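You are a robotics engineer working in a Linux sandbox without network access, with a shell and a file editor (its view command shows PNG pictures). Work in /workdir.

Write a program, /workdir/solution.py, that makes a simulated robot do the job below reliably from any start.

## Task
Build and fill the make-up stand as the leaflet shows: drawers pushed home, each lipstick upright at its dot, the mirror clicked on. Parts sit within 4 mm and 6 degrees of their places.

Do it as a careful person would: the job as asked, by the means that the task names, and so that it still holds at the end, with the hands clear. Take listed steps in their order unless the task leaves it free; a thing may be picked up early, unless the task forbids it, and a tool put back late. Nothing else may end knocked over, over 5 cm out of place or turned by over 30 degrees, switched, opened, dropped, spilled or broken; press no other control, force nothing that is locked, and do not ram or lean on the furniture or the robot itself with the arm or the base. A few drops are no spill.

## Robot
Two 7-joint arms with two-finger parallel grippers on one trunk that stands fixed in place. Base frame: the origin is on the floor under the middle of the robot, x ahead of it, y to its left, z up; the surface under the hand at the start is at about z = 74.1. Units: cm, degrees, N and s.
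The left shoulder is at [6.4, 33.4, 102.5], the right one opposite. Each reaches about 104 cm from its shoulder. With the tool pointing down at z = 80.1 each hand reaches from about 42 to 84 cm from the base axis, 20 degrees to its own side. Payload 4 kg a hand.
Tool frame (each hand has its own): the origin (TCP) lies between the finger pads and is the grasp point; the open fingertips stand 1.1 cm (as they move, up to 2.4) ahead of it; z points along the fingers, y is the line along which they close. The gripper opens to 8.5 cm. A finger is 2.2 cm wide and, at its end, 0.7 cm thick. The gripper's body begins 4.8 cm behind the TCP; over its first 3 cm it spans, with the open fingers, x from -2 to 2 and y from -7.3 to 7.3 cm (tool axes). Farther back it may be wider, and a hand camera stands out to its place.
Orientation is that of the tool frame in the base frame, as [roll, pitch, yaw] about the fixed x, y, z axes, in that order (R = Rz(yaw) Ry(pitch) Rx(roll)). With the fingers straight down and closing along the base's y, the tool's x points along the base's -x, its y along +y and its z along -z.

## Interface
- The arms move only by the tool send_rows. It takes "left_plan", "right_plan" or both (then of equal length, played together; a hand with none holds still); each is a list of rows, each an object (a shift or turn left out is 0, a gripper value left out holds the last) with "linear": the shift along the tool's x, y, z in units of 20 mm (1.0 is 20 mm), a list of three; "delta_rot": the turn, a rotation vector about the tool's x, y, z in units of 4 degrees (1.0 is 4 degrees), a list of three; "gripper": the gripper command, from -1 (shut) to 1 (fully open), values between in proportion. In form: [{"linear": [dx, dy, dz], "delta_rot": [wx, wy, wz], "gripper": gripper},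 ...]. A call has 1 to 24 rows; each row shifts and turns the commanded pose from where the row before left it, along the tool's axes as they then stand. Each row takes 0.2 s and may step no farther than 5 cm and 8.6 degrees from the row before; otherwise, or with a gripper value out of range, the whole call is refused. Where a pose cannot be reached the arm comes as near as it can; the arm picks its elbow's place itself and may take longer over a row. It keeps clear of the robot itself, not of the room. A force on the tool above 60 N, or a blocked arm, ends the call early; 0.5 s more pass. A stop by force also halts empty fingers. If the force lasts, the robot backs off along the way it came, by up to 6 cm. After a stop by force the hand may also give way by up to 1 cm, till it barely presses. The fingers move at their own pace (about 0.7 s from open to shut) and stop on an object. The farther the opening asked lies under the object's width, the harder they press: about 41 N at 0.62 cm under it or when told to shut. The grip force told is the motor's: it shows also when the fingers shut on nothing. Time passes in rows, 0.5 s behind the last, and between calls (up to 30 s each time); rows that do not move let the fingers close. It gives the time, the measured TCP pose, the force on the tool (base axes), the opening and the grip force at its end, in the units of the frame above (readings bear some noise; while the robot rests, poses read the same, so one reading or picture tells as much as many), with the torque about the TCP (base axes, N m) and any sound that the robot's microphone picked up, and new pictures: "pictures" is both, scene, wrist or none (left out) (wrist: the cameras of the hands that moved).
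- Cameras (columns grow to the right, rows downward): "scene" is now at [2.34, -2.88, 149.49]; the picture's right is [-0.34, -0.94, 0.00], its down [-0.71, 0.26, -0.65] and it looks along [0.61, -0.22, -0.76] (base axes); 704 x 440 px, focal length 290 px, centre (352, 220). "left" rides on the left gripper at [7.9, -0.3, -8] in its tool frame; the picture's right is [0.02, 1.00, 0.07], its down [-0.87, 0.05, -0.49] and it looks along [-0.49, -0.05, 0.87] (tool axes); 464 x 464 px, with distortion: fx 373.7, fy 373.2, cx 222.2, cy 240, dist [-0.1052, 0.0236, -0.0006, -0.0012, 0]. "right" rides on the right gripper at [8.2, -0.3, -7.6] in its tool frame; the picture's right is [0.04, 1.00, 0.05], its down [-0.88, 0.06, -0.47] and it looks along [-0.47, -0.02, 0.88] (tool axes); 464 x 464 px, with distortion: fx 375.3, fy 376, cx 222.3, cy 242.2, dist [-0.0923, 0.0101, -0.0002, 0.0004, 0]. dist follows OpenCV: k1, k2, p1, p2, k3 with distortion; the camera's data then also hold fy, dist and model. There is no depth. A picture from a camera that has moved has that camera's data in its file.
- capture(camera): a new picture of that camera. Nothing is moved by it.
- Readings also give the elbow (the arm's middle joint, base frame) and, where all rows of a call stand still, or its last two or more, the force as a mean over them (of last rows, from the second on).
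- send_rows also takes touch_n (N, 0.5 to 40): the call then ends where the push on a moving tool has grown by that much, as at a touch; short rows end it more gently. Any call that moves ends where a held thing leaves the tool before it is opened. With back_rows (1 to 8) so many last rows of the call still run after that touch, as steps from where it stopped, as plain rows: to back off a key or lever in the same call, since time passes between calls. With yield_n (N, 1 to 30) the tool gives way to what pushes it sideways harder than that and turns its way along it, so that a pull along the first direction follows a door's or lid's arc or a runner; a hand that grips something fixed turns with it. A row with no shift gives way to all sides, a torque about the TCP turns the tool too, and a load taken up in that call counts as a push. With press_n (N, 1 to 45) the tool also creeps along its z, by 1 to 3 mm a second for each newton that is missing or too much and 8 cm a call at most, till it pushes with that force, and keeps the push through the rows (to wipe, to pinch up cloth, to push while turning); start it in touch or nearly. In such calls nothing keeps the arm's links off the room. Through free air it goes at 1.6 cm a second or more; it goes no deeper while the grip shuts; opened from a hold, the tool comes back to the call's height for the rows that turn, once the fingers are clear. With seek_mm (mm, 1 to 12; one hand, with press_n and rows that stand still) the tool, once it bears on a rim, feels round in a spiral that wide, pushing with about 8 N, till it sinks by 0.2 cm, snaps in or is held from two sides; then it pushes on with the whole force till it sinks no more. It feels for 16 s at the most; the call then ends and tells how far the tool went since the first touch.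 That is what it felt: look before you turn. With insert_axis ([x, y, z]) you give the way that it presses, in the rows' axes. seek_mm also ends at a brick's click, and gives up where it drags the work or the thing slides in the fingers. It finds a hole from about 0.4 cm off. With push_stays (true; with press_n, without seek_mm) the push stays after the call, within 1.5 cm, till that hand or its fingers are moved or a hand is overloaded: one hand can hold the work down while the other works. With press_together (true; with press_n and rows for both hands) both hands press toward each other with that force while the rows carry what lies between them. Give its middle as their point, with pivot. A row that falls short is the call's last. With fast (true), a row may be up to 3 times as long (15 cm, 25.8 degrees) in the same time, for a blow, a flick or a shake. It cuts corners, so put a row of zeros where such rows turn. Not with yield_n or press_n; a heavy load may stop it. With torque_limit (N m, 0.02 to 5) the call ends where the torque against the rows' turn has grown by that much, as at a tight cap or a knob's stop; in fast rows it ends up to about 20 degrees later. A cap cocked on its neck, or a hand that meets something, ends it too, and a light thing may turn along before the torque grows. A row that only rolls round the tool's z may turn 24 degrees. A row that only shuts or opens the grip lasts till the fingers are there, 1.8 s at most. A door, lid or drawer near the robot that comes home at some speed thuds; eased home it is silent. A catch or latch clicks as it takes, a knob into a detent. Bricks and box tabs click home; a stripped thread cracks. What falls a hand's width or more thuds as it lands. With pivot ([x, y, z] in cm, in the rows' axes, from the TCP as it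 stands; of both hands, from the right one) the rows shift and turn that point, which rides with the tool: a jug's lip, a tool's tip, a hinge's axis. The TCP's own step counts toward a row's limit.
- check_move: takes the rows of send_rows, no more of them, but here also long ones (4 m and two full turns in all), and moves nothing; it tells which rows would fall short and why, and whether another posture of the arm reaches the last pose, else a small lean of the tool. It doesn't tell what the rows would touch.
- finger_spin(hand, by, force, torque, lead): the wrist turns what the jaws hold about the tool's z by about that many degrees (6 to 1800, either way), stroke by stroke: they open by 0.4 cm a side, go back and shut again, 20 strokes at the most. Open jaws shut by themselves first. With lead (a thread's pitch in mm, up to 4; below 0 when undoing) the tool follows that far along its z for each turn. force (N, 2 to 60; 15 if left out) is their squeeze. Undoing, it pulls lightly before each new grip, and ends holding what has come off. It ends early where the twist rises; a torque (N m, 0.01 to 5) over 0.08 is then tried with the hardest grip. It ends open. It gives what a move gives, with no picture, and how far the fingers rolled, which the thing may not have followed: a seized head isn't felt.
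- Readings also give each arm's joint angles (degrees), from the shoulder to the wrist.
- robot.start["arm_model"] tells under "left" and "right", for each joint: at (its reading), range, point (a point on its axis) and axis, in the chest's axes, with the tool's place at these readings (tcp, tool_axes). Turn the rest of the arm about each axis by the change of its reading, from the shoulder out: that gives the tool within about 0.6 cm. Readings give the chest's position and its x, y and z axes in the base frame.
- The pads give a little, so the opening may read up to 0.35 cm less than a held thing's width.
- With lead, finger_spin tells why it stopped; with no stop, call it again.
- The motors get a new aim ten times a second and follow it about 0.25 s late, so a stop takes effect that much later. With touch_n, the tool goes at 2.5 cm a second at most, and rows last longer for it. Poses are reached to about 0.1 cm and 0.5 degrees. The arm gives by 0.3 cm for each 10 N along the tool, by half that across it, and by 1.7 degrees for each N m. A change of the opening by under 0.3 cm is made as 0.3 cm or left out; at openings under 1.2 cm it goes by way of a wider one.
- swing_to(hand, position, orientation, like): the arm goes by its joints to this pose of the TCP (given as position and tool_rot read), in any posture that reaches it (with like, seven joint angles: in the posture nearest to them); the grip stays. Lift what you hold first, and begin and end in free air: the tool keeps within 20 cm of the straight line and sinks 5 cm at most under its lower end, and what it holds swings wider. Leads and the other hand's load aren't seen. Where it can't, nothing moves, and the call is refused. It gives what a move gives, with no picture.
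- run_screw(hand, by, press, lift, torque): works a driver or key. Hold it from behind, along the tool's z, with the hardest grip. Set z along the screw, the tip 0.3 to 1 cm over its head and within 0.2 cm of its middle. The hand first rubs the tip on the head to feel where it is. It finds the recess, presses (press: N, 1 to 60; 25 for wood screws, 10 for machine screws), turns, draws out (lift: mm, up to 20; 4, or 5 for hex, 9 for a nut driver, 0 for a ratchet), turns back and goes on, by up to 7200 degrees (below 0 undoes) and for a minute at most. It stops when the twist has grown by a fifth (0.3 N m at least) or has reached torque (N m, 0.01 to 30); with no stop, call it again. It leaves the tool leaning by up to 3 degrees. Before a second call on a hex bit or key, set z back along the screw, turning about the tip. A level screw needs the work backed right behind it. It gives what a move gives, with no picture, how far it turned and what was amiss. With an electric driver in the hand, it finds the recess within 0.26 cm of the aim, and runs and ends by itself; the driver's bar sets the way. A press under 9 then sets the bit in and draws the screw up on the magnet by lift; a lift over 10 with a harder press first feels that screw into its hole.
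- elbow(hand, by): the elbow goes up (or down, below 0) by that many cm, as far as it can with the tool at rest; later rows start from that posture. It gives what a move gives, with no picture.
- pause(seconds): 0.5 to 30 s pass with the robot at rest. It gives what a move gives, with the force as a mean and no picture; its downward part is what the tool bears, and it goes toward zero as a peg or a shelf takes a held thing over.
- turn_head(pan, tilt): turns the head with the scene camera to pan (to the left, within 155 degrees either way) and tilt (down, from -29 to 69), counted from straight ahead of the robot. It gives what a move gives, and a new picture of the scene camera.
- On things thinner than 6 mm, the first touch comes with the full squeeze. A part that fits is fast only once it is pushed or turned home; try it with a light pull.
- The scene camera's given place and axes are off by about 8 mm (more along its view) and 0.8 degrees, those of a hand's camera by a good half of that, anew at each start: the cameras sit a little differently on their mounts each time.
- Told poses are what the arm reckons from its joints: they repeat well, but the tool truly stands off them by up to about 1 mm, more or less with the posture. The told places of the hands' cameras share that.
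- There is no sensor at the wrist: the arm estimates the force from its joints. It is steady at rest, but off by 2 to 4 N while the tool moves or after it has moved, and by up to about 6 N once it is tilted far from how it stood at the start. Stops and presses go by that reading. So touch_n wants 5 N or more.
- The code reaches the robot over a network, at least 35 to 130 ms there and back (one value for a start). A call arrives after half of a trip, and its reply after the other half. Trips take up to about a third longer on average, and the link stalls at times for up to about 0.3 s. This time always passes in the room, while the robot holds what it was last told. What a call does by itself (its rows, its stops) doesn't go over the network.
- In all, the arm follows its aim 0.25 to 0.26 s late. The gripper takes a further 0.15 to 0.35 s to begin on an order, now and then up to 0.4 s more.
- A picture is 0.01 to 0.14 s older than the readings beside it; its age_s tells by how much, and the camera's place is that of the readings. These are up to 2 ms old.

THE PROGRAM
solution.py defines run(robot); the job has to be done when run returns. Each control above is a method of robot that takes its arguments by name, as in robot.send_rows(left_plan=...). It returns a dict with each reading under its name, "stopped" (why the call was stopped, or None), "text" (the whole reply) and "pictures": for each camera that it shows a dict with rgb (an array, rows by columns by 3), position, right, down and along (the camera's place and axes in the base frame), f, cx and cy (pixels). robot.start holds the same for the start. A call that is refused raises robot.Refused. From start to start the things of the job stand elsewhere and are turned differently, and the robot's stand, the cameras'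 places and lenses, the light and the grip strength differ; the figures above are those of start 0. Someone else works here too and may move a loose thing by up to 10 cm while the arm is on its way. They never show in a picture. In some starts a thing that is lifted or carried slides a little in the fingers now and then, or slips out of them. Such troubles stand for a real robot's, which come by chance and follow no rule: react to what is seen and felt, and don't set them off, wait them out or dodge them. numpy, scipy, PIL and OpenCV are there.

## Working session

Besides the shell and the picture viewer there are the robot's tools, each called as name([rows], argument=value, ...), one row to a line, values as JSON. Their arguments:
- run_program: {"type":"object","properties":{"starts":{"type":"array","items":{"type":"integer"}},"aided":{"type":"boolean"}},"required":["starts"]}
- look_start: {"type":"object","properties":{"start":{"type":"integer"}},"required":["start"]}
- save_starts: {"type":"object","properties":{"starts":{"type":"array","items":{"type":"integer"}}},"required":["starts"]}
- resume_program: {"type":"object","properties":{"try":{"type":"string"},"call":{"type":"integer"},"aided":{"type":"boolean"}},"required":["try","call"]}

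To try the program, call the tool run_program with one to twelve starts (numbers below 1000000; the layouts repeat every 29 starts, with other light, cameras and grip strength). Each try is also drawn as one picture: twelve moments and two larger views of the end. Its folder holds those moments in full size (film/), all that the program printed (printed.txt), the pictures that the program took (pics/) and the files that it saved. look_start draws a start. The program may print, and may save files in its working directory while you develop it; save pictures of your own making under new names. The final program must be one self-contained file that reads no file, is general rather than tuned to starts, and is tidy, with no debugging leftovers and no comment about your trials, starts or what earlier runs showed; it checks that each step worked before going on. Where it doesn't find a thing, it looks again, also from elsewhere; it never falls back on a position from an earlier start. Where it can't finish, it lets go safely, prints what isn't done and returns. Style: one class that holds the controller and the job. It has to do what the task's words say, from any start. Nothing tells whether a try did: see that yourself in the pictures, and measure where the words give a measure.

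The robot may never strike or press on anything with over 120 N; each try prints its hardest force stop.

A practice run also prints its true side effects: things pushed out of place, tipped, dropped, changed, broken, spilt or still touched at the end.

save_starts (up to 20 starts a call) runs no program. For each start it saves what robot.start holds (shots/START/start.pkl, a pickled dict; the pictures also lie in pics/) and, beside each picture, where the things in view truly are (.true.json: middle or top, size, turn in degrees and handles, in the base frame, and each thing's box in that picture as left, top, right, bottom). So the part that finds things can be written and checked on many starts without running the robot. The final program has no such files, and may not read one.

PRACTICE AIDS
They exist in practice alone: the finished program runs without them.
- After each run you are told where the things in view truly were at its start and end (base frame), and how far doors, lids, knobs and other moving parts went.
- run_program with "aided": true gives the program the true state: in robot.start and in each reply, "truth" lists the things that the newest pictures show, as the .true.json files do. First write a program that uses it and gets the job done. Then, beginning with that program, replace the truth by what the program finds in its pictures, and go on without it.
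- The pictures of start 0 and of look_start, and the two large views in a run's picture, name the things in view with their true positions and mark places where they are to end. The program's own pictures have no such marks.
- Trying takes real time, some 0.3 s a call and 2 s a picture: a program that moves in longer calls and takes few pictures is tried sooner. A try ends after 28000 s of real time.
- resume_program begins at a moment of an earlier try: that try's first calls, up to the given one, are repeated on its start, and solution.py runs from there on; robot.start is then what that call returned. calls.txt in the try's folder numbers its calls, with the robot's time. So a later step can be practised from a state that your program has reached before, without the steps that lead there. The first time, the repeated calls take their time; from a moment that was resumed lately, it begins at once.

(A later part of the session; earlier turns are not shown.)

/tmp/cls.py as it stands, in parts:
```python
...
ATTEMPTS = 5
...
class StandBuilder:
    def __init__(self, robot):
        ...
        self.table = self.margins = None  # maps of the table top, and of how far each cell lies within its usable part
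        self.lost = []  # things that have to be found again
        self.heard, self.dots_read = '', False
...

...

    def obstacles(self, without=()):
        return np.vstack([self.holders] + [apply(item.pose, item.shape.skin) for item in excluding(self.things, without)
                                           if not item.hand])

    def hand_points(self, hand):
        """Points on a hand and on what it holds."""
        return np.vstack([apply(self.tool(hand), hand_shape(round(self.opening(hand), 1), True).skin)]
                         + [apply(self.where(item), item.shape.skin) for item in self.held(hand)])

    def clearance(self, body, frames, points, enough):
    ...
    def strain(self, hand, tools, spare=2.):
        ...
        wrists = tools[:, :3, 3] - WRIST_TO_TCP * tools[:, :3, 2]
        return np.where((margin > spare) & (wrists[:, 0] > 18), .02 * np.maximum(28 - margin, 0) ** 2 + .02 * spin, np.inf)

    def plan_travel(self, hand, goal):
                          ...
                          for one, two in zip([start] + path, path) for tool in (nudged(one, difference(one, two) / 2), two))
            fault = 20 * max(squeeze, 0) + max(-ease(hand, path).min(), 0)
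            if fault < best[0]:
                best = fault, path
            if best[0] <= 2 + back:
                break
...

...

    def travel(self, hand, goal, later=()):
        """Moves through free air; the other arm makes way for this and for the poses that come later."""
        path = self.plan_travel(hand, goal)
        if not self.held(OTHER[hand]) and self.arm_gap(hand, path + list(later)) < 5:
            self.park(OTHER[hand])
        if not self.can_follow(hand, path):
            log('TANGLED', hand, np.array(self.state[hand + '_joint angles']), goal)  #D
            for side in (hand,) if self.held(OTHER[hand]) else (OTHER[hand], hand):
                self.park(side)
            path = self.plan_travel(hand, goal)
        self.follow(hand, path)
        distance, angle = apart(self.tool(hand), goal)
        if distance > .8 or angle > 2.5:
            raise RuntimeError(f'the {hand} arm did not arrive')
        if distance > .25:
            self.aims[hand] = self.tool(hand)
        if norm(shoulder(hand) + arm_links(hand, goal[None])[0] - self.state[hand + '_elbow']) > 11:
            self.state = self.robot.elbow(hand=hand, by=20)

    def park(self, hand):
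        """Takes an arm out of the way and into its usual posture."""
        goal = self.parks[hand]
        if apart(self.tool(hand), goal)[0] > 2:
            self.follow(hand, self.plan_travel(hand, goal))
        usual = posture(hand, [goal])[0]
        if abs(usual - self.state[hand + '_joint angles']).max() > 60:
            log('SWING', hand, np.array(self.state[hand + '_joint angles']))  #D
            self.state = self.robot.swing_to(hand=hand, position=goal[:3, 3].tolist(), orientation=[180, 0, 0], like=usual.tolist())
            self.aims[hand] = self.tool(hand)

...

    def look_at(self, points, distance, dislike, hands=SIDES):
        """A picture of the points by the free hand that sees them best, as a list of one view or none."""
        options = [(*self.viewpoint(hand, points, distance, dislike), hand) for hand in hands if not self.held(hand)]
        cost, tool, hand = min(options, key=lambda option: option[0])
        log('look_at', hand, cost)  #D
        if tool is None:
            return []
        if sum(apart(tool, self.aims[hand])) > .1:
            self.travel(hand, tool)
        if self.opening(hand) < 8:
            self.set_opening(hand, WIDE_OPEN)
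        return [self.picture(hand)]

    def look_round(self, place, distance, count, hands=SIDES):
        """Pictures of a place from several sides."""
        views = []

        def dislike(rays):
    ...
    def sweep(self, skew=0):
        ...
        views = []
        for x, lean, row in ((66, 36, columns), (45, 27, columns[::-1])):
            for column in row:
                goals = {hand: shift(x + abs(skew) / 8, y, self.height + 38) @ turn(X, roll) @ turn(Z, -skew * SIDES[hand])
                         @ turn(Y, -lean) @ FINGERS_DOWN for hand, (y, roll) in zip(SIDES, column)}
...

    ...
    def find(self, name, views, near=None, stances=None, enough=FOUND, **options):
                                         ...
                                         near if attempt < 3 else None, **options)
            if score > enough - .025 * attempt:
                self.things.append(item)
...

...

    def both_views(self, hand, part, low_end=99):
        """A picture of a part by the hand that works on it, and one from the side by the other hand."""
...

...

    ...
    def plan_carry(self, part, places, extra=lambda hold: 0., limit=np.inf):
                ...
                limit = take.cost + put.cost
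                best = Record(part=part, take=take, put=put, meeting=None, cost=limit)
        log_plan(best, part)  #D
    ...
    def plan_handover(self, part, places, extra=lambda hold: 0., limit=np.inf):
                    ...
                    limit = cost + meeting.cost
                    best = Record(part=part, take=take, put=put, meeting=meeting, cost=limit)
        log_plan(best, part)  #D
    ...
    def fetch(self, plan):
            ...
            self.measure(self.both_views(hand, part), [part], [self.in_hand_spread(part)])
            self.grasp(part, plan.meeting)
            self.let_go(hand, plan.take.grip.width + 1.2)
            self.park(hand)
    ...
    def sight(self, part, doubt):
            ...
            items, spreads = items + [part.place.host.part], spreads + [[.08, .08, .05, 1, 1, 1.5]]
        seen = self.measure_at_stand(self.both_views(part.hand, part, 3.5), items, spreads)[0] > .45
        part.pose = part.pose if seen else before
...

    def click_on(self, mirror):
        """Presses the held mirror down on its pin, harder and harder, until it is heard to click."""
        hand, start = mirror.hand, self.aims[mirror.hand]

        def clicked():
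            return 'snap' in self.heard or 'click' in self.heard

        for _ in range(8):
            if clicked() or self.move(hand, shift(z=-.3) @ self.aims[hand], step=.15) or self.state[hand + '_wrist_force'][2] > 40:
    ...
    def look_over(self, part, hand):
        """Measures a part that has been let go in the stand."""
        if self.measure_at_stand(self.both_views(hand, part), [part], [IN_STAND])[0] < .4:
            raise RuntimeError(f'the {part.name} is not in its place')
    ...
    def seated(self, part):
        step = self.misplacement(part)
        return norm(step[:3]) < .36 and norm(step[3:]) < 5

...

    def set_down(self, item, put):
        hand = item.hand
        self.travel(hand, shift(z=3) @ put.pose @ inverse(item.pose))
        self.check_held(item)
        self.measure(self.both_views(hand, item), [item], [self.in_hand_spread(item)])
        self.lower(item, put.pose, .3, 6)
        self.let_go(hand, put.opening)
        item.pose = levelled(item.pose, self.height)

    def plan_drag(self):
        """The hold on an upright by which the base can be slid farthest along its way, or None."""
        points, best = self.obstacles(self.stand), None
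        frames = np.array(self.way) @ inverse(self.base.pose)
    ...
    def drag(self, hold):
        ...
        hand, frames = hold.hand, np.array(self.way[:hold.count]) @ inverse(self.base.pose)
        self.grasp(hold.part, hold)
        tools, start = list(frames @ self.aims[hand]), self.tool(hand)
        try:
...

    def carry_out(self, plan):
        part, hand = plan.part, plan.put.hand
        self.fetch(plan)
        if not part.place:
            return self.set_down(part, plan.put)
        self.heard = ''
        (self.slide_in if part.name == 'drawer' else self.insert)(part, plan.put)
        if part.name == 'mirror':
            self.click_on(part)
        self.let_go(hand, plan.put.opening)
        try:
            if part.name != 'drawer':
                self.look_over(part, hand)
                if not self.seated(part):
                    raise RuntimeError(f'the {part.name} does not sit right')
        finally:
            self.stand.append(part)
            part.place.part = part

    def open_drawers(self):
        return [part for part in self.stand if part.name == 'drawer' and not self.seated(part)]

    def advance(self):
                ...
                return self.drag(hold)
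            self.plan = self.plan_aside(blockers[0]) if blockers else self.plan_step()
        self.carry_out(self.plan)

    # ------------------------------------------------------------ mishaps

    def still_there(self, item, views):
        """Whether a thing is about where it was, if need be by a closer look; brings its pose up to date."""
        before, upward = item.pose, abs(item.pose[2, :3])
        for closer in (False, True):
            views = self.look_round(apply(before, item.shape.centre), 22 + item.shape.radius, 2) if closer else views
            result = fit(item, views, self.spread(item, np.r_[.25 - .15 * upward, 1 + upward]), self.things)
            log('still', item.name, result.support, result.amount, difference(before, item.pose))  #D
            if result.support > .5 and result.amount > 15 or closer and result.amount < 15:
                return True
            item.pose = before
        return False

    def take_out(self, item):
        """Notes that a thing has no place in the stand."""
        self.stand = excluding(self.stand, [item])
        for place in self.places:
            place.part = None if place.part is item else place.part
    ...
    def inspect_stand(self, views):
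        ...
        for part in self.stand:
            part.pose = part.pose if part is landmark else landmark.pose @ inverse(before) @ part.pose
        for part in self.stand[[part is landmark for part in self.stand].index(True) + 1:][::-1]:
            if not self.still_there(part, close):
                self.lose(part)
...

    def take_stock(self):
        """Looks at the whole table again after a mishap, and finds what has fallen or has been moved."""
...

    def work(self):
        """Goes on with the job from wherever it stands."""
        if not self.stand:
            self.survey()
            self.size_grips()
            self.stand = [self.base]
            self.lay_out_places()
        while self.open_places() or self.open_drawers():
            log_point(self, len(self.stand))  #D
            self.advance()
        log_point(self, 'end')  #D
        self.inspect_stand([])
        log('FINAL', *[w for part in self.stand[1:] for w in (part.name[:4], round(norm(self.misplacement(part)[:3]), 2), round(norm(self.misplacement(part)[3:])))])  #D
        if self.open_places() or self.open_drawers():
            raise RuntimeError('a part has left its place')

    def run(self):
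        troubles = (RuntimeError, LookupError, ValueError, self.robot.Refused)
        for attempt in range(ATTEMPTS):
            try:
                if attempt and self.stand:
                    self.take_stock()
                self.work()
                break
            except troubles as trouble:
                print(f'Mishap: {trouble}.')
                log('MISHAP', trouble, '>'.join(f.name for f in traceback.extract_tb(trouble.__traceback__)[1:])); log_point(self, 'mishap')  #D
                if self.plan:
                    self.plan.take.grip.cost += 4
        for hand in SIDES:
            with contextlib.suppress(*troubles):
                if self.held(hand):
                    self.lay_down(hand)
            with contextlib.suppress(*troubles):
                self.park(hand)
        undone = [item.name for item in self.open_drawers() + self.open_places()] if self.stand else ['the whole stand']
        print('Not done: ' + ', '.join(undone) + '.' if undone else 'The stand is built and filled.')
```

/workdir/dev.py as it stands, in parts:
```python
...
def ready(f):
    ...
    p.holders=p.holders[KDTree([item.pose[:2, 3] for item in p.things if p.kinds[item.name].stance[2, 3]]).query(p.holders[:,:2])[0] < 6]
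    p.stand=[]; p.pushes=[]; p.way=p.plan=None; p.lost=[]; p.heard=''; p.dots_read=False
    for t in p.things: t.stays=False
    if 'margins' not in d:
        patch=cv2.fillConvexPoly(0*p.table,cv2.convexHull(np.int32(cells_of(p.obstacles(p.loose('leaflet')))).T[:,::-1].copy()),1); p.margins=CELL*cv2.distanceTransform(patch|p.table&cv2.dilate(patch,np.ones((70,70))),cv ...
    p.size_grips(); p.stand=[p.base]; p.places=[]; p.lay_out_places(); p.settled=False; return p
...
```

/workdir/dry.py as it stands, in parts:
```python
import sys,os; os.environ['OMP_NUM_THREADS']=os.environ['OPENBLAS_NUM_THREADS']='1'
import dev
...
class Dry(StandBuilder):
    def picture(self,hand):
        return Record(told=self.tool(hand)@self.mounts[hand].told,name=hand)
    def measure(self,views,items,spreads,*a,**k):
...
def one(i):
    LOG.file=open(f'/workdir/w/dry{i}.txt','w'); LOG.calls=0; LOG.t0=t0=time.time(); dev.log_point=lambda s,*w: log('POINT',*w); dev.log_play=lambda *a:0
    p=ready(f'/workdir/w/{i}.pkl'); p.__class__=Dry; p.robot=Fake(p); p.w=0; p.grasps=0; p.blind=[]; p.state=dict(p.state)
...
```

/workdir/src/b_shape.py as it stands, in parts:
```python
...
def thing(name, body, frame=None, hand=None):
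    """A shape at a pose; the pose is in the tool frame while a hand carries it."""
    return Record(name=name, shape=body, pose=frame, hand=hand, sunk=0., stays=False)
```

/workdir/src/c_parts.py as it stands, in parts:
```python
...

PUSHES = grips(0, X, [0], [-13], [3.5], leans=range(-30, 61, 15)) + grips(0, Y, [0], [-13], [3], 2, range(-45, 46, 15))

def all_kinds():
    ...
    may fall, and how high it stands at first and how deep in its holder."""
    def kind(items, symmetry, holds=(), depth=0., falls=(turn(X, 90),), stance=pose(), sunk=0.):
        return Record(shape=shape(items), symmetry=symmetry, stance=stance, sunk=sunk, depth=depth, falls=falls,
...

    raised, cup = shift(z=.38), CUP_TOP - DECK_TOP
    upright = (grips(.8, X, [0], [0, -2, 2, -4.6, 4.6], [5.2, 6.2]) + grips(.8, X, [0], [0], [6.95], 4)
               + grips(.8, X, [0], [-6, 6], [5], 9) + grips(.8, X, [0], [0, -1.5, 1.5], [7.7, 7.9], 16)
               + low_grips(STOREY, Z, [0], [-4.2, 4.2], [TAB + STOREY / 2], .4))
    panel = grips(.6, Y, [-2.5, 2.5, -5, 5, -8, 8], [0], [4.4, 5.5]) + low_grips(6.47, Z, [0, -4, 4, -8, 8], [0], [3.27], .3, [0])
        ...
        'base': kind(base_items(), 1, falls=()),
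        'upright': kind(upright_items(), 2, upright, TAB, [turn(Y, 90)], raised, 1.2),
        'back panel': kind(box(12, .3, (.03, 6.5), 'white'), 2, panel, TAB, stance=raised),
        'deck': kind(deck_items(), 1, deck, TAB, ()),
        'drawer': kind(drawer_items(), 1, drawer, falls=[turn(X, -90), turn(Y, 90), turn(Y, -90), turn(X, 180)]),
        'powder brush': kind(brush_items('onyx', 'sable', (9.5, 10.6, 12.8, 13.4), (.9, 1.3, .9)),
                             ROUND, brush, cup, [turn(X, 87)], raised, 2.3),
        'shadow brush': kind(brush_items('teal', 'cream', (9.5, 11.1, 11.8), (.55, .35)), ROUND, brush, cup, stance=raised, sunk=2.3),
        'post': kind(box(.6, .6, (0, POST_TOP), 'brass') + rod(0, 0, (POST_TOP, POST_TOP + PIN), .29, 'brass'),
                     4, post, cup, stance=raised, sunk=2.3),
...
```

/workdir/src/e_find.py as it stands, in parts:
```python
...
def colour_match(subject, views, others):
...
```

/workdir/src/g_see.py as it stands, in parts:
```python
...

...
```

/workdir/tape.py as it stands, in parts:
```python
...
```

```bash
cd /workdir && python - <<'E'
from sub import *
# arms
sub('f','''        self.lost = []''','''        self.awkward = []  # hands, each with a pose that it could not get to
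        self.lost = []''')
sub('f','''        return np.where((margin > spare) & (wrists[:, 0] > 18), .02 * np.maximum(28 - margin, 0) ** 2 + .02 * spin, np.inf)''',
'''        costs = .02 * np.maximum(28 - margin, 0) ** 2 + .02 * spin
        costs += sum(40 * np.exp(-norm((tools - tool) * [2, 2, 2, .1], axis=(1, 2)) ** 2) for side, tool in self.awkward if side == hand)
        return np.where((margin > spare) & (wrists[:, 0] > 18), costs, np.inf)''')
sub('f','''            fault = 20 * max(squeeze, 0) + max(-ease(hand, path).min(), 0)
''','''            fault = 20 * max(squeeze, 0) + max(-ease(hand, path).min(), 0)
            if self.held(OTHER[hand]):
                fault += max(min(self.arm_gap(hand, [start, goal]), 0) - self.arm_gap(hand, path), 0)
''')
redef('f','travel','''
    def travel(self, hand, goal, later=()):
        """Moves through free air; the other arm makes way for this and for the poses that come later."""
        self.awkward.append((hand, goal))  # until the hand is there
        path = self.plan_travel(hand, goal)
        if not self.held(OTHER[hand]) and self.arm_gap(hand, path + list(later)) < 5:
            self.park(OTHER[hand])
        if not self.can_follow(hand, path):
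            log('TANGLED', hand, np.array(self.state[hand + '_joint angles']), goal)  #D
            for side in (hand,) if self.held(OTHER[hand]) else (OTHER[hand], hand):
                self.park(side)
            path = self.plan_travel(hand, goal)
            if not self.can_follow(hand, path):
                raise RuntimeError(f'the {hand} arm cannot get there')
        self.follow(hand, path)
        distance, angle = apart(self.tool(hand), goal)
        if distance > .8 or angle > 2.5:
            raise RuntimeError(f'the {hand} arm did not arrive')
        self.awkward.pop()
        if distance > .25:
            self.aims[hand] = self.tool(hand)
        if norm(shoulder(hand) + arm_links(hand, goal[None])[0] - self.state[hand + '_elbow']) > 11:
            self.state = self.robot.elbow(hand=hand, by=20)
''')
sub('f','''        if abs(usual - self.state[hand + '_joint angles']).max() > 60:
            log('SWING', hand, np.array(self.state[hand + '_joint angles']))  #D
            self.state = self.robot.swing_to(hand=hand, position=goal[:3, 3].tolist(), orientation=[180, 0, 0], like=usual.tolist())
            self.aims[hand] = self.tool(hand)''','''        for _ in range(15):
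            if abs(usual - self.state[hand + '_joint angles']).max() > 60:
                log('SWING', hand, np.array(self.state[hand + '_joint angles']))  #D
                with contextlib.suppress(self.robot.Refused):
                    self.state = self.robot.swing_to(hand=hand, position=goal[:3, 3].tolist(), orientation=[180, 0, 0],
                                                     like=usual.tolist())
                    self.aims[hand] = self.tool(hand)''')
redef('f','obstacles','''
    def obstacles(self, without=()):
        """Points on all that stands on the table; a panel in the rack leans aside for a finger, so it counts as thinner."""
        clouds = [self.holders]
        for item in excluding(self.things, without):
            give = .25 * (item.name in ('upright', 'back panel')) * len(excluding([item], self.stand))
            clouds += [] if item.hand else [apply(item.pose, item.shape.skin - item.shape.normals * [give, give, 0])]
        return np.vstack(clouds)
''')
sub('c','''grips(.8, X, [0], [0], [6.95], 4)
               + grips(.8, X, [0], [-6, 6], [5], 9) + grips(.8, X, [0], [0, -1.5, 1.5], [7.7, 7.9], 16)
               + low_grips''','''grips(.8, X, [0], [0], [6.95], 4)
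               + grips(.8, X, [0], [0], [7.7], 30) + low_grips''')
redef('g','look_at','''
    def look_at(self, points, distance, dislike, hands=SIDES):
        """A picture of the points by the free hand that sees them best, as a list of one view or none."""
        for _ in range(4):
            options = [(*self.viewpoint(hand, points, distance, dislike), hand) for hand in hands if not self.held(hand)]
            cost, tool, hand = min(options, key=lambda option: option[0])
            log('look_at', hand, cost)  #D
            if tool is None:
                break
            with contextlib.suppress(RuntimeError):
                if sum(apart(tool, self.aims[hand])) > .1:
                    self.travel(hand, tool)
                if self.opening(hand) < 8:
                    self.set_opening(hand, WIDE_OPEN)
                return [self.picture(hand)]
        return []
''')
sub('g','(45, 27, columns[::-1])','(51, 17, columns[::-1])')
sub('g','x + abs(skew) / 8','x')
# looking at parts
redef('h','both_views','''
    def both_views(self, hand, part, up_to=(99, 99, 99)):
        """A picture of a part, up to these limits, by the hand that works on it, and one from the side by the other hand."""
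        tool = self.tool(hand)
        points = apply(self.where(part), spread_out(part.shape.skin[(part.shape.skin < up_to).all(1)], 60))
        own_ray = unit(points.mean(0) - (tool @ self.mounts[hand].told)[:3, 3])

        def dislike(rays):
            return 14 * (1 - abs(rays @ tool[:3, 1])) + 20 * (rays @ own_ray) ** 2

        views = [self.picture(hand)] + self.look_at(points, 20 + part.shape.radius, dislike, [OTHER[hand]])
        if not self.held(hand) and support(sightings(views, [part], self.things))[1] < 4 * part.shape.radius:
            log('SECOND LOOK', support(sightings(views, [part], self.things))[1])  #D
            views += self.look_at(points, 20 + part.shape.radius, lambda rays: 0, [hand])
        return views
''')
sub('j','self.both_views(part.hand, part, 3.5)','self.both_views(part.hand, part, (99, 99, 3.5))')
sub('j','''        if self.measure_at_stand(self.both_views(hand, part), [part], [IN_STAND])[0] < .4:''','''        views = self.both_views(hand, part, (99, -5 if part.name == 'drawer' else 99, 99))
        if self.measure_at_stand(views, [part], [IN_STAND])[0] < .4:''')
redef('j','grasp','''
    def approach(self, part, hold):
        """Brings a hand before a part and takes a close look; tells whether the part lies about as the hold supposes."""
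        hand, before, trials = hold.hand, part.pose, []
        goal, upward = self.where(part) @ hold.turned @ hold.grip.frame, abs(self.where(part)[2, :3])
        self.set_opening(hand, hold.opening)
        self.travel(hand, goal @ shift(z=-STAND_OFF), [goal, shift(z=8) @ goal])
        spread = np.r_[.25, .25, .25, 2, 2, 2] if part.hand else np.r_[.2 - .16 * upward, .3 + 2 * upward]
        views, slim = [self.picture(hand)], part.name == 'post' and not part.hand and upward[2] > .9
        for angle in range(-45, 45, 9) if slim else (0,):  # from afar, the post doesn't show how it is turned
            part.pose = before @ turn(Z, angle)
            trials.append((self.measure(views, [part], [spread])[0], part.pose))
        share, part.pose = max(trials, key=lambda trial: trial[0])
        if share < .42:
            part.pose = before
            raise RuntimeError(f'the {part.name} is not where it was')
        distance, angle = apart(before, part.pose)
        return distance < .8 and angle < 8

    def grasp(self, part, hold):
        """Closes a hand on the part that it has approached."""
        hand, frame = hold.hand, hold.grip.frame
        part.pose = part.pose @ hold.turned
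        goal = self.where(part) @ frame
        lead = self.steer(hand, goal @ shift(z=-4.2), 2 * Z, (hold.opening - hold.grip.width) / 7)
        if self.move(hand, goal @ lead, touch_n=9) and apart(self.tool(hand), goal)[0] > .5:
            self.move(hand, goal @ shift(z=-STAND_OFF))
            raise RuntimeError(f'the fingers met something on their way to the {part.name}')
        self.set_opening(hand, 0)
        if abs(self.opening(hand) + .1 - hold.grip.width) > .35 or self.opening(hand) < .06:
            self.let_go(hand, hold.opening)
            raise RuntimeError(f'the fingers did not close on the {part.name}')
        sliding = difference(frame, inverse(self.where(part)) @ self.tool(hand)) * [1, 0, 1, 0, 1, 0]
        part.pose, part.hand, part.grip = inverse(nudged(frame, sliding)), hand, hold.grip
''')
sub('j','''            self.grasp(part, plan.meeting)
''','''            self.approach(part, plan.meeting)
            self.grasp(part, plan.meeting)
''')
sub('k','''        self.grasp(hold.part, hold)
''','''        self.approach(hold.part, hold)
        self.grasp(hold.part, hold)
''')
sub('m','''self.plan_aside(blockers[0]) if blockers else self.plan_step()
''','''self.plan_aside(blockers[0]) if blockers else self.plan_step()
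            if not self.approach(self.plan.part, self.plan.take):
                return None
''')
E
sed -i 's/p.pushes=\[\];/p.pushes=[]; p.awkward=[];/' dev.py
cat > t_find.py <<'E'
import dev
from dev import *
def at(run,call):
    """builder at a saved point with the present kinds"""
    d=pickle.load(open(glob.glob(f'/workdir/runs/{run}*/state_{call}.pkl')[0],'rb')); p=StandBuilder.__new__(StandBuilder); p.__dict__.update(d); s=p.scale; p.kinds=all_kinds(); p.scale=1.; p.resize(s); p.robot=None; p.awkward=[]; p.pushes=[]
    for t in p.things+p.lost: t.shape=p.kinds[t.name].shape
    return p
def views(p,run,a,b): return [v for v in tape_views(p,run,b) if v.call>a]
E
```

```text
(no output)
```

```bash
cd /workdir && python - <<'E'
from sub import *
sub('c','falls=(turn(X, 90),), stance','falls=tipped(X, 25, 50, 72, 90, 108), stance')
sub('c','upright, TAB, [turn(Y, 90)], raised','upright, TAB, tipped(Y, *leaning), raised')
sub('c',"2, panel, TAB, stance=raised)","2, panel, TAB, tipped(X, *leaning), raised)")
sub('c','falls=[turn(X, -90), turn(Y, 90), turn(Y, -90), turn(X, 180)]','falls=tipped(X, -90, -15, 15, 180) + tipped(Y, -90, -15, 15, 90)')
sub('c','ROUND, brush, cup, [turn(X, 87)], raised, 2.3)','ROUND, brush, cup, stance=raised, sunk=2.3)')
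sub('c','[turn(X, 92)]','tipped(X, 20, 45, 70, 90, 105)')
sub('c','raised, cup = shift(z=.38), CUP_TOP - DECK_TOP','raised, cup, leaning = shift(z=.38), CUP_TOP - DECK_TOP, (0, 18, 36, 54, 72, 90)')
sub('c','''PUSHES = ''','''def tipped(axis, *angles):
    return [turn(axis, angle) for angle in angles]


PUSHES = ''')
sub('g','''        kind, area = self.kinds[name], self.table
        if near is not None:
            area = area * (norm(GRID_ORIGIN + CELL * np.stack(np.indices(GRID_CELLS), -1) - near[:2], axis=2) < 22)
''','''        kind, area = self.kinds[name], self.table
        if near is not None:
            area = area * (norm(GRID_ORIGIN + CELL * np.stack(np.indices(GRID_CELLS), -1) - near[:2], axis=2) < 18)
''')
sub('g','''            if kind.shape.radius < 5.5:
                adjust(sightings(views, [item], others), [(item, spread * [1, 1, 1, 1, 1, 4], item.pose)], (3, 2))
            result = fit(item, views, spread, others, wide=kind.shape.radius >= 5.5)
''','''            if tilt_doubt > 2:
                fit(item, views, spread, others)
            elif kind.shape.radius < 5.5:
                adjust(sightings(views, [item], others), [(item, spread * [1, 1, 1, 1, 1, 4], item.pose)], (3, 2))
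            result = fit(item, views, spread, others, wide=kind.shape.radius >= 5.5)
''')
E
cat > t1.py <<'E'
from t_find import *
p=at('029_start2',121); V=views(p,'029_start2',121,166); print(len(V))
t=p.loose('upright')[0]; near=apply(t.pose,t.shape.centre); p.lose(t); kind=p.kinds['upright']
st=[(kind.stance, kind.sunk)] + [(resting(kind.shape, fall), 0.) for fall in kind.falls]
for td in (5,8):
    t0=time.time(); s,f=p.likeliest('upright',V,p.things,st,near,height_doubt=.4,tilt_doubt=td); log(s,f.pose,apply(f.pose,f.shape.centre),time.time()-t0)
ims=crops(p,V,f,n=5)
m=np.uint8(p.table*100+(p.margins>0)*100)[::-1,::-1]; ims.append(cv2.cvtColor(cv2.resize(m,(400,200)),8)); cv2.imwrite('v/a.jpg',np.hstack(ims))
E
python t1.py
```

```text
21
166 3s likeliest upright 0.66 1 [64.86 59.64 74.62]
166 3s 0.66 [64.86 59.64 74.62 0.1 33.1 -44.8] [66.25 58.25 77.63] 2.49
166 5s likeliest upright 0.66 1 [64.86 59.64 74.63]
166 5s 0.66 [64.86 59.64 74.63 0.1 33.1 -44.9] [66.25 58.25 77.64] 2.19
```

View /workdir/v/a.jpg

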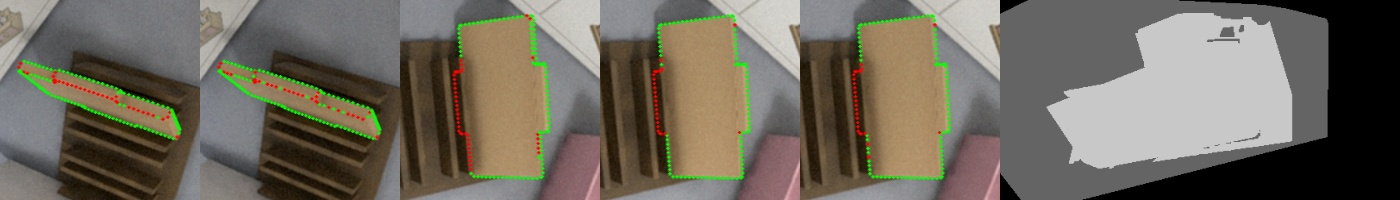

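```bash
cd /workdir && python - <<'E'
from sub import *
sub('g','''        patch = cv2.fillConvexPoly(0 * dark, cv2.convexHull(np.int32(cells_of(self.obstacles(self.loose('leaflet')))).T[:, ::-1].copy()), 1)
        bare = cv2.morphologyEx(np.uint8(layer('table', 0) > .42), cv2.MORPH_CLOSE, np.ones((4, 4)))
        self.margins = CELL * cv2.distanceTransform(patch | bare & cv2.dilate(patch, np.ones((70, 70))), cv2.DIST_L2, 3)
''','''        points = self.obstacles()
        feet = np.int32(cells_of(points[points[:, 2] < self.height + 2])).T[:, ::-1].copy()
        outside = CELL * cv2.distanceTransform(cv2.fillConvexPoly(0 * dark + 1, cv2.convexHull(feet), 0), cv2.DIST_L2, 3)
        bare = cv2.morphologyEx(np.uint8(layer('table', 0) > .42), cv2.MORPH_CLOSE, np.ones((3, 3)))
        self.margins = CELL * cv2.distanceTransform((outside < 1.5) | bare & (outside < 11), cv2.DIST_L2, 3)
        self.table = (outside < 3) | self.table & (outside < 25)
''')
sub('k','''            if self.margins[cells_of(points)].min() > 1.5 and others''','''            inland = self.margins[cells_of(points)].min()
            if inland > 1.5 and others''')
sub('k','costs.append(30 / min(gap, 6) + .15 * np.hypot(x, y) + .02 * abs(angle) + .5 * max(abs(stretch - 52) - 12, 0))','''costs.append(30 / min(gap, 6) + .15 * np.hypot(x, y) + .02 * abs(angle) + .6 * max(10 - inland, 0)
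                                 + .5 * max(abs(stretch - 52) - 12, 0))''')
E
cat > t2.py <<'E'
import os; os.environ['OMP_NUM_THREADS']=os.environ['OPENBLAS_NUM_THREADS']='1'
from t_find import *
def one(run):
    LOG.file=open('/dev/null','w')
    c=min(int(f.split('_')[-1][:-4]) for f in glob.glob(f'runs/{run}/state_*.pkl')); p=at(run,c); V=views(p,run,0,c); out=run+' '
    P=p.obstacles(); feet=np.int32(cells_of(P[P[:,2]<p.height+2])).T[:,::-1].copy(); outside=CELL*cv2.distanceTransform(cv2.fillConvexPoly(0*p.table+1,cv2.convexHull(feet),0),cv2.DIST_L2,3); p.table=(outside<3)|p.table&(outside<25)
    for n,kind in p.kinds.items():
        if n in('base','deck','leaflet'): continue
        st=[(kind.stance, kind.sunk)] + [(resting(kind.shape, fall), 0.) for fall in kind.falls]
        a=p.likeliest(n,V,p.things,st[:1])[0]; b=p.likeliest(n,V,p.things,st,p.loose(n)[0].pose[:3,3],height_doubt=.4,tilt_doubt=6)[0]
        out+=f'{n[:4]} {a:.2f}/{b:.2f} '.replace('0.','.')
    return out
import multiprocessing as mp
with mp.Pool(2) as P:
    for r in P.imap(one,sys.argv[1:]): print(r,flush=True)
E
time python t2.py 029_start0 029_start2 029_start4 029_start9
```

```text
029_start0 upri .31/.31 back .50/.35 draw .18/.06 powd .14/.11 shad .27/.19 post .35/.19 mirr .32/.21 ruby .05/.02 rose .05/.02 cora .30/.02 plum .05/.02 coco .22/.32 onyx .17/.19 
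029_start2 upri .27/.34 back .49/.53 draw .14/.18 powd .19/.22 shad .10/.11 post .38/.35 mirr .37/.25 ruby .05/.02 rose .05/.03 cora .17/.06 plum .05/.01 coco .24/.37 onyx .14/.20 
029_start4 upri .29/.34 back .29/.28 draw .18/.07 powd .15/.17 shad .11/.15 post .35/.26 mirr .33/.22 ruby .06/.02 rose .19/.03 cora .28/.04 plum .06/.01 coco .25/.14 onyx .16/.17 
029_start9 upri .24/.32 back .36/.27 draw .10/.11 powd .16/.20 shad .12/.11 post .33/.26 mirr .34/.28 ruby .03/.03 rose .03/.03 cora .26/.08 plum .03/.01 coco .22/.29 onyx .18/.17 
real	2m46.747s
user	4m27.472s
sys	0m17.799s
```

```bash
cd /workdir && python - <<'E'
from sub import *
sub('e','''    return np.prod([np.mean(values) ** (1 / len(found)) for values in found.values()])''','''    return np.prod([np.mean(values) ** (1 / len(found)) for values in found.values()]) if found else .72''')
sub('g','enough - .025 * attempt','enough - .01 * attempt')
redef('k','set_down','''
    def set_down(self, item, put):
        hand = item.hand
        self.travel(hand, shift(z=3) @ put.pose @ inverse(item.pose))
        self.check_held(item)
        self.measure(self.both_views(hand, item), [item], [self.in_hand_spread(item)])
        self.lower(item, shift(z=-.6) @ put.pose, .9, 6)
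        if not self.state['stopped']:
            raise RuntimeError(f'there is no table under the {item.name}')
        self.let_go(hand, put.opening)
        item.pose = levelled(item.pose, self.height)
''')
sub('j','''        step = self.misplacement(part)
        return norm(step[:3]) < .36 and norm(step[3:]) < 5''','''        step = self.misplacement(part)
        return norm(np.r_[step[:2], max(step[2], 0)]) < .36 and step[2] > -.6 and norm(step[3:]) < 5''')
redef('m','carry_out','''
    def carry_out(self, plan):
        part, hand = plan.part, plan.put.hand
        self.fetch(plan)
        if not part.place:
            return self.set_down(part, plan.put)
        self.heard = ''
        (self.slide_in if part.name == 'drawer' else self.insert)(part, plan.put)
        if part.name == 'mirror':
            self.click_on(part)
        self.let_go(hand, plan.put.opening)
        if part.name != 'drawer':
            self.look_over(part, hand)
            if not self.seated(part):
                raise RuntimeError(f'the {part.name} does not sit right')
        return self.put_in(part)

    def put_in(self, part):
        self.stand.append(part)
        part.place.part = part
''')
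redef('m','still_there','''
    def still_there(self, item, views):
        """Whether a thing is about where it was, if need be by a closer look; brings its pose up to date."""
        before, upward = item.pose, abs(item.pose[2, :3])
        spread = self.spread(item, np.r_[.25 - .15 * upward, 1 + upward])
        result = fit(item, views, spread, self.things)
        log('still', item.name, result.support, result.amount, difference(before, item.pose))  #D
        if result.support > .52 and result.amount > 15:
            return True
        item.pose = before
        views = self.look_round(apply(before, item.shape.centre), 22 + item.shape.radius, 2)
        share, amount = self.measure(views, [item], [spread])[0], support(sightings(views, [item], self.things))[1]
        if share < .42 or amount < 15:
            item.pose = before
        return share >= .42 or amount < 15
''')
sub('m','''            part.pose = part.pose if part is landmark else landmark.pose @ inverse(before) @ part.pose
''','''            part.pose = part.pose if part is landmark else landmark.pose @ inverse(before) @ part.pose
        self.measure_at_stand(close, [], [])
''')
redef('m','take_stock','''
    def find_again(self, item, views):
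        """Finds a thing that has gone from where it was, be it standing, leaning, lying or fallen into its seat."""
        kind, near = self.kinds[item.name], np.r_[apply(item.pose, item.shape.centre)[:2], self.height + 2]
        close = self.look_round(near, 32, 3)
        views += close
        if item.place and item.place.host.part and not item.place.part and apart(item.pose, seat_of(item.place))[0] < 8:
            item.pose = seat_of(item.place)
            if self.measure(close, [item], [IN_STAND])[0] > .55:
                return self.things.append(item)
        stances = [(kind.stance, kind.sunk)] + [(resting(kind.shape, fall), 0.) for fall in kind.falls]
        stances += [(shift(z=BASE_TOP) @ stance, 0.) for stance, _ in stances if abs(stance[2, 2]) < .1]
        found = self.find(item.name, views, near, stances, height_doubt=.4, tilt_doubt=6)
        log('REFOUND', found.name, found.pose)  #D
        log_fit(self, 'refound', views[-3:], [found])  #D

    def take_stock(self):
        """Looks at the whole table again after a mishap, and finds what has fallen or has been moved."""
        for hand in SIDES:
            for item in self.held(hand) if self.opening(hand) < .06 else ():
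                self.lose(item)
            if self.held(hand) and self.plan.failures > 2:
                self.lay_down(hand)
        for hand in sorted(SIDES, key=lambda side: len(self.held(side))):
            self.park(hand)
        views = self.sweep()
        self.inspect_stand(views)
        for item in self.loose():
            if item.name != 'leaflet' and not self.still_there(item, views):
                self.lose(item)
        while self.lost:
            self.find_again(self.lost[0], views)
            self.lost.pop(0)
        for item in self.loose():
            if item.place and item.place.host.part and not item.place.part and self.seated(item):
                if item.name != 'mirror' or self.clicked():
                    self.put_in(item)
        if self.way and len(self.way) > 1:
            self.way = None
''')
sub('b','hand=hand, sunk=0., stays=False','hand=hand, sunk=0., stays=False, place=None')
sub('j','''        hand, start = mirror.hand, self.aims[mirror.hand]

        def clicked():
            return 'snap' in self.heard or 'click' in self.heard

''','''        hand, start = mirror.hand, self.aims[mirror.hand]
''')
sub('j','clicked()','self.clicked()',3)
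sub('j','''    def click_on(self''','''    def clicked(self):
        return 'snap' in self.heard or 'click' in self.heard

    def click_on(self''')
sub('i','meeting=None, cost=limit)','meeting=None, cost=limit, failures=0)')
sub('i','meeting=meeting, cost=limit)','meeting=meeting, cost=limit, failures=0)')
sub('m','''            if not self.approach(self.plan.part, self.plan.take):
                return None
        self.carry_out(self.plan)''','''            if not self.approach(self.plan.part, self.plan.take):
                return None
        elif self.plan.part.place and self.plan.part.name != 'drawer':
            part, put = self.plan.part, self.plan.put
            self.plan.put = self.best_hold(part, self.holds(part, put.hand, [seat_of(part.place)], put.grip), self.obstacles()) or put
        return self.carry_out(self.plan)''')
redef('m','work','''
    def work(self):
        """Goes on with the job from wherever it stands."""
        if not self.stand:
            self.survey()
            self.size_grips()
            self.stand = [self.base]
            self.lay_out_places()
        for _ in range(3 * len(self.places)):
            if self.open_places() or self.open_drawers():
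                log_point(self, len(self.stand))  #D
                self.advance()
        log_point(self, 'end')  #D
        self.plan = None
        self.inspect_stand([])
        log('FINAL', *[w for part in self.stand[1:] for w in (part.name[:4], round(norm(self.misplacement(part)[:3]), 2), round(norm(self.misplacement(part)[3:])))])  #D
        if self.open_places() or self.open_drawers():
            raise RuntimeError('a part is not in its place')
''')
redef('m','run','''
    def run(self):
        troubles, checked = (RuntimeError, LookupError, ValueError, self.robot.Refused), False
        for attempt in range(ATTEMPTS):
            try:
                if attempt and self.stand:
                    self.take_stock()
                self.work()
                checked = True
                break
            except troubles as trouble:
                print(f'Mishap: {trouble}.')
                log('MISHAP', trouble, '>'.join(f.name for f in traceback.extract_tb(trouble.__traceback__)[1:])); log_point(self, 'mishap')  #D
                if self.plan:
                    self.plan.take.grip.cost += 4
                    self.plan.failures += 1
        for hand in SIDES:
            with contextlib.suppress(*troubles):
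                if self.held(hand):
                    self.lay_down(hand)
            with contextlib.suppress(*troubles):
                self.park(hand)
        undone = [item.name for item in self.open_drawers() + self.open_places()] if self.stand else ['the whole stand']
        undone = undone[:1] + [f'{len(undone) - 1} more'] * (len(undone) > 1)  #D
        print('The stand is built and filled.' if checked else f'Not done: {", ".join(undone) or "the last check"}.')
''')
E
sed -i 's/for t in p.things: t.stays=False/for t in p.things: t.stays=False; t.place=None/' dev.py; sed -i 's/return Record(told=self.tool(hand)@self.mounts\[hand\].told,name=hand)/return Record(told=self.tool(hand)@self.mounts[hand].told,name=hand)\n    def lower(self,*a): r=super().lower(*a); self.state["stopped"]="touch"; return r\n    def approach(self,part,hold): b=part.pose; super().approach(part,hold); part.pose=b; return True/; s/dev.log_play=lambda \*a:0/dev.log_play=lambda *a:0; dev.sightings=lambda *a:0; dev.support=lambda *a:(1,99)/' dry.py; python dry.py 0 2 3 24; grep -h 'CHOSEN upr' w/dry2.txt w/dry24.txt | cut -d' ' -f4-; python build.py
```

```text
0: 19/19 grasps 21 drags 1 rows 2533 40s  faults [4.4]  
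2: 19/19 grasps 20 drags 1 rows 2468 57s  faults [7.7, 7.7, 4.1, 5.2]  
3: 19/19 grasps 22 drags 1 rows 2518 47s  faults []  
24: 19/19 grasps 19 drags 0 rows 2431 39s  faults []  
upright left [0 2 5.2] 0 10.04 1.50 left [0 2 5.2] 0 1.70 3.20 meet None cost 11.74
upright left [0 4.6 5.2] 0 12.37 1.10 left [0 4.6 5.2] 0 1.70 3.20 meet None cost 14.06
upright left [0 0 5.2] 0 0.27 3.20 left [0 0 5.2] 0 0.26 3.20 meet None cost 0.53
upright left [0 0 5.2] 0 2.10 2.10 left [0 0 5.2] 0 0.58 3.10 meet None cost 2.68
upright left [0 0 5.2] 0 1.52 3.10 left [0 0 5.2] 0 0.19 3.10 meet None cost 1.72
upright left [0 -4.6 5.2] 0 9.43 1.40 left [0 -4.6 5.2] 0 1.46 3.10 meet None cost 10.89
2171 lines
```

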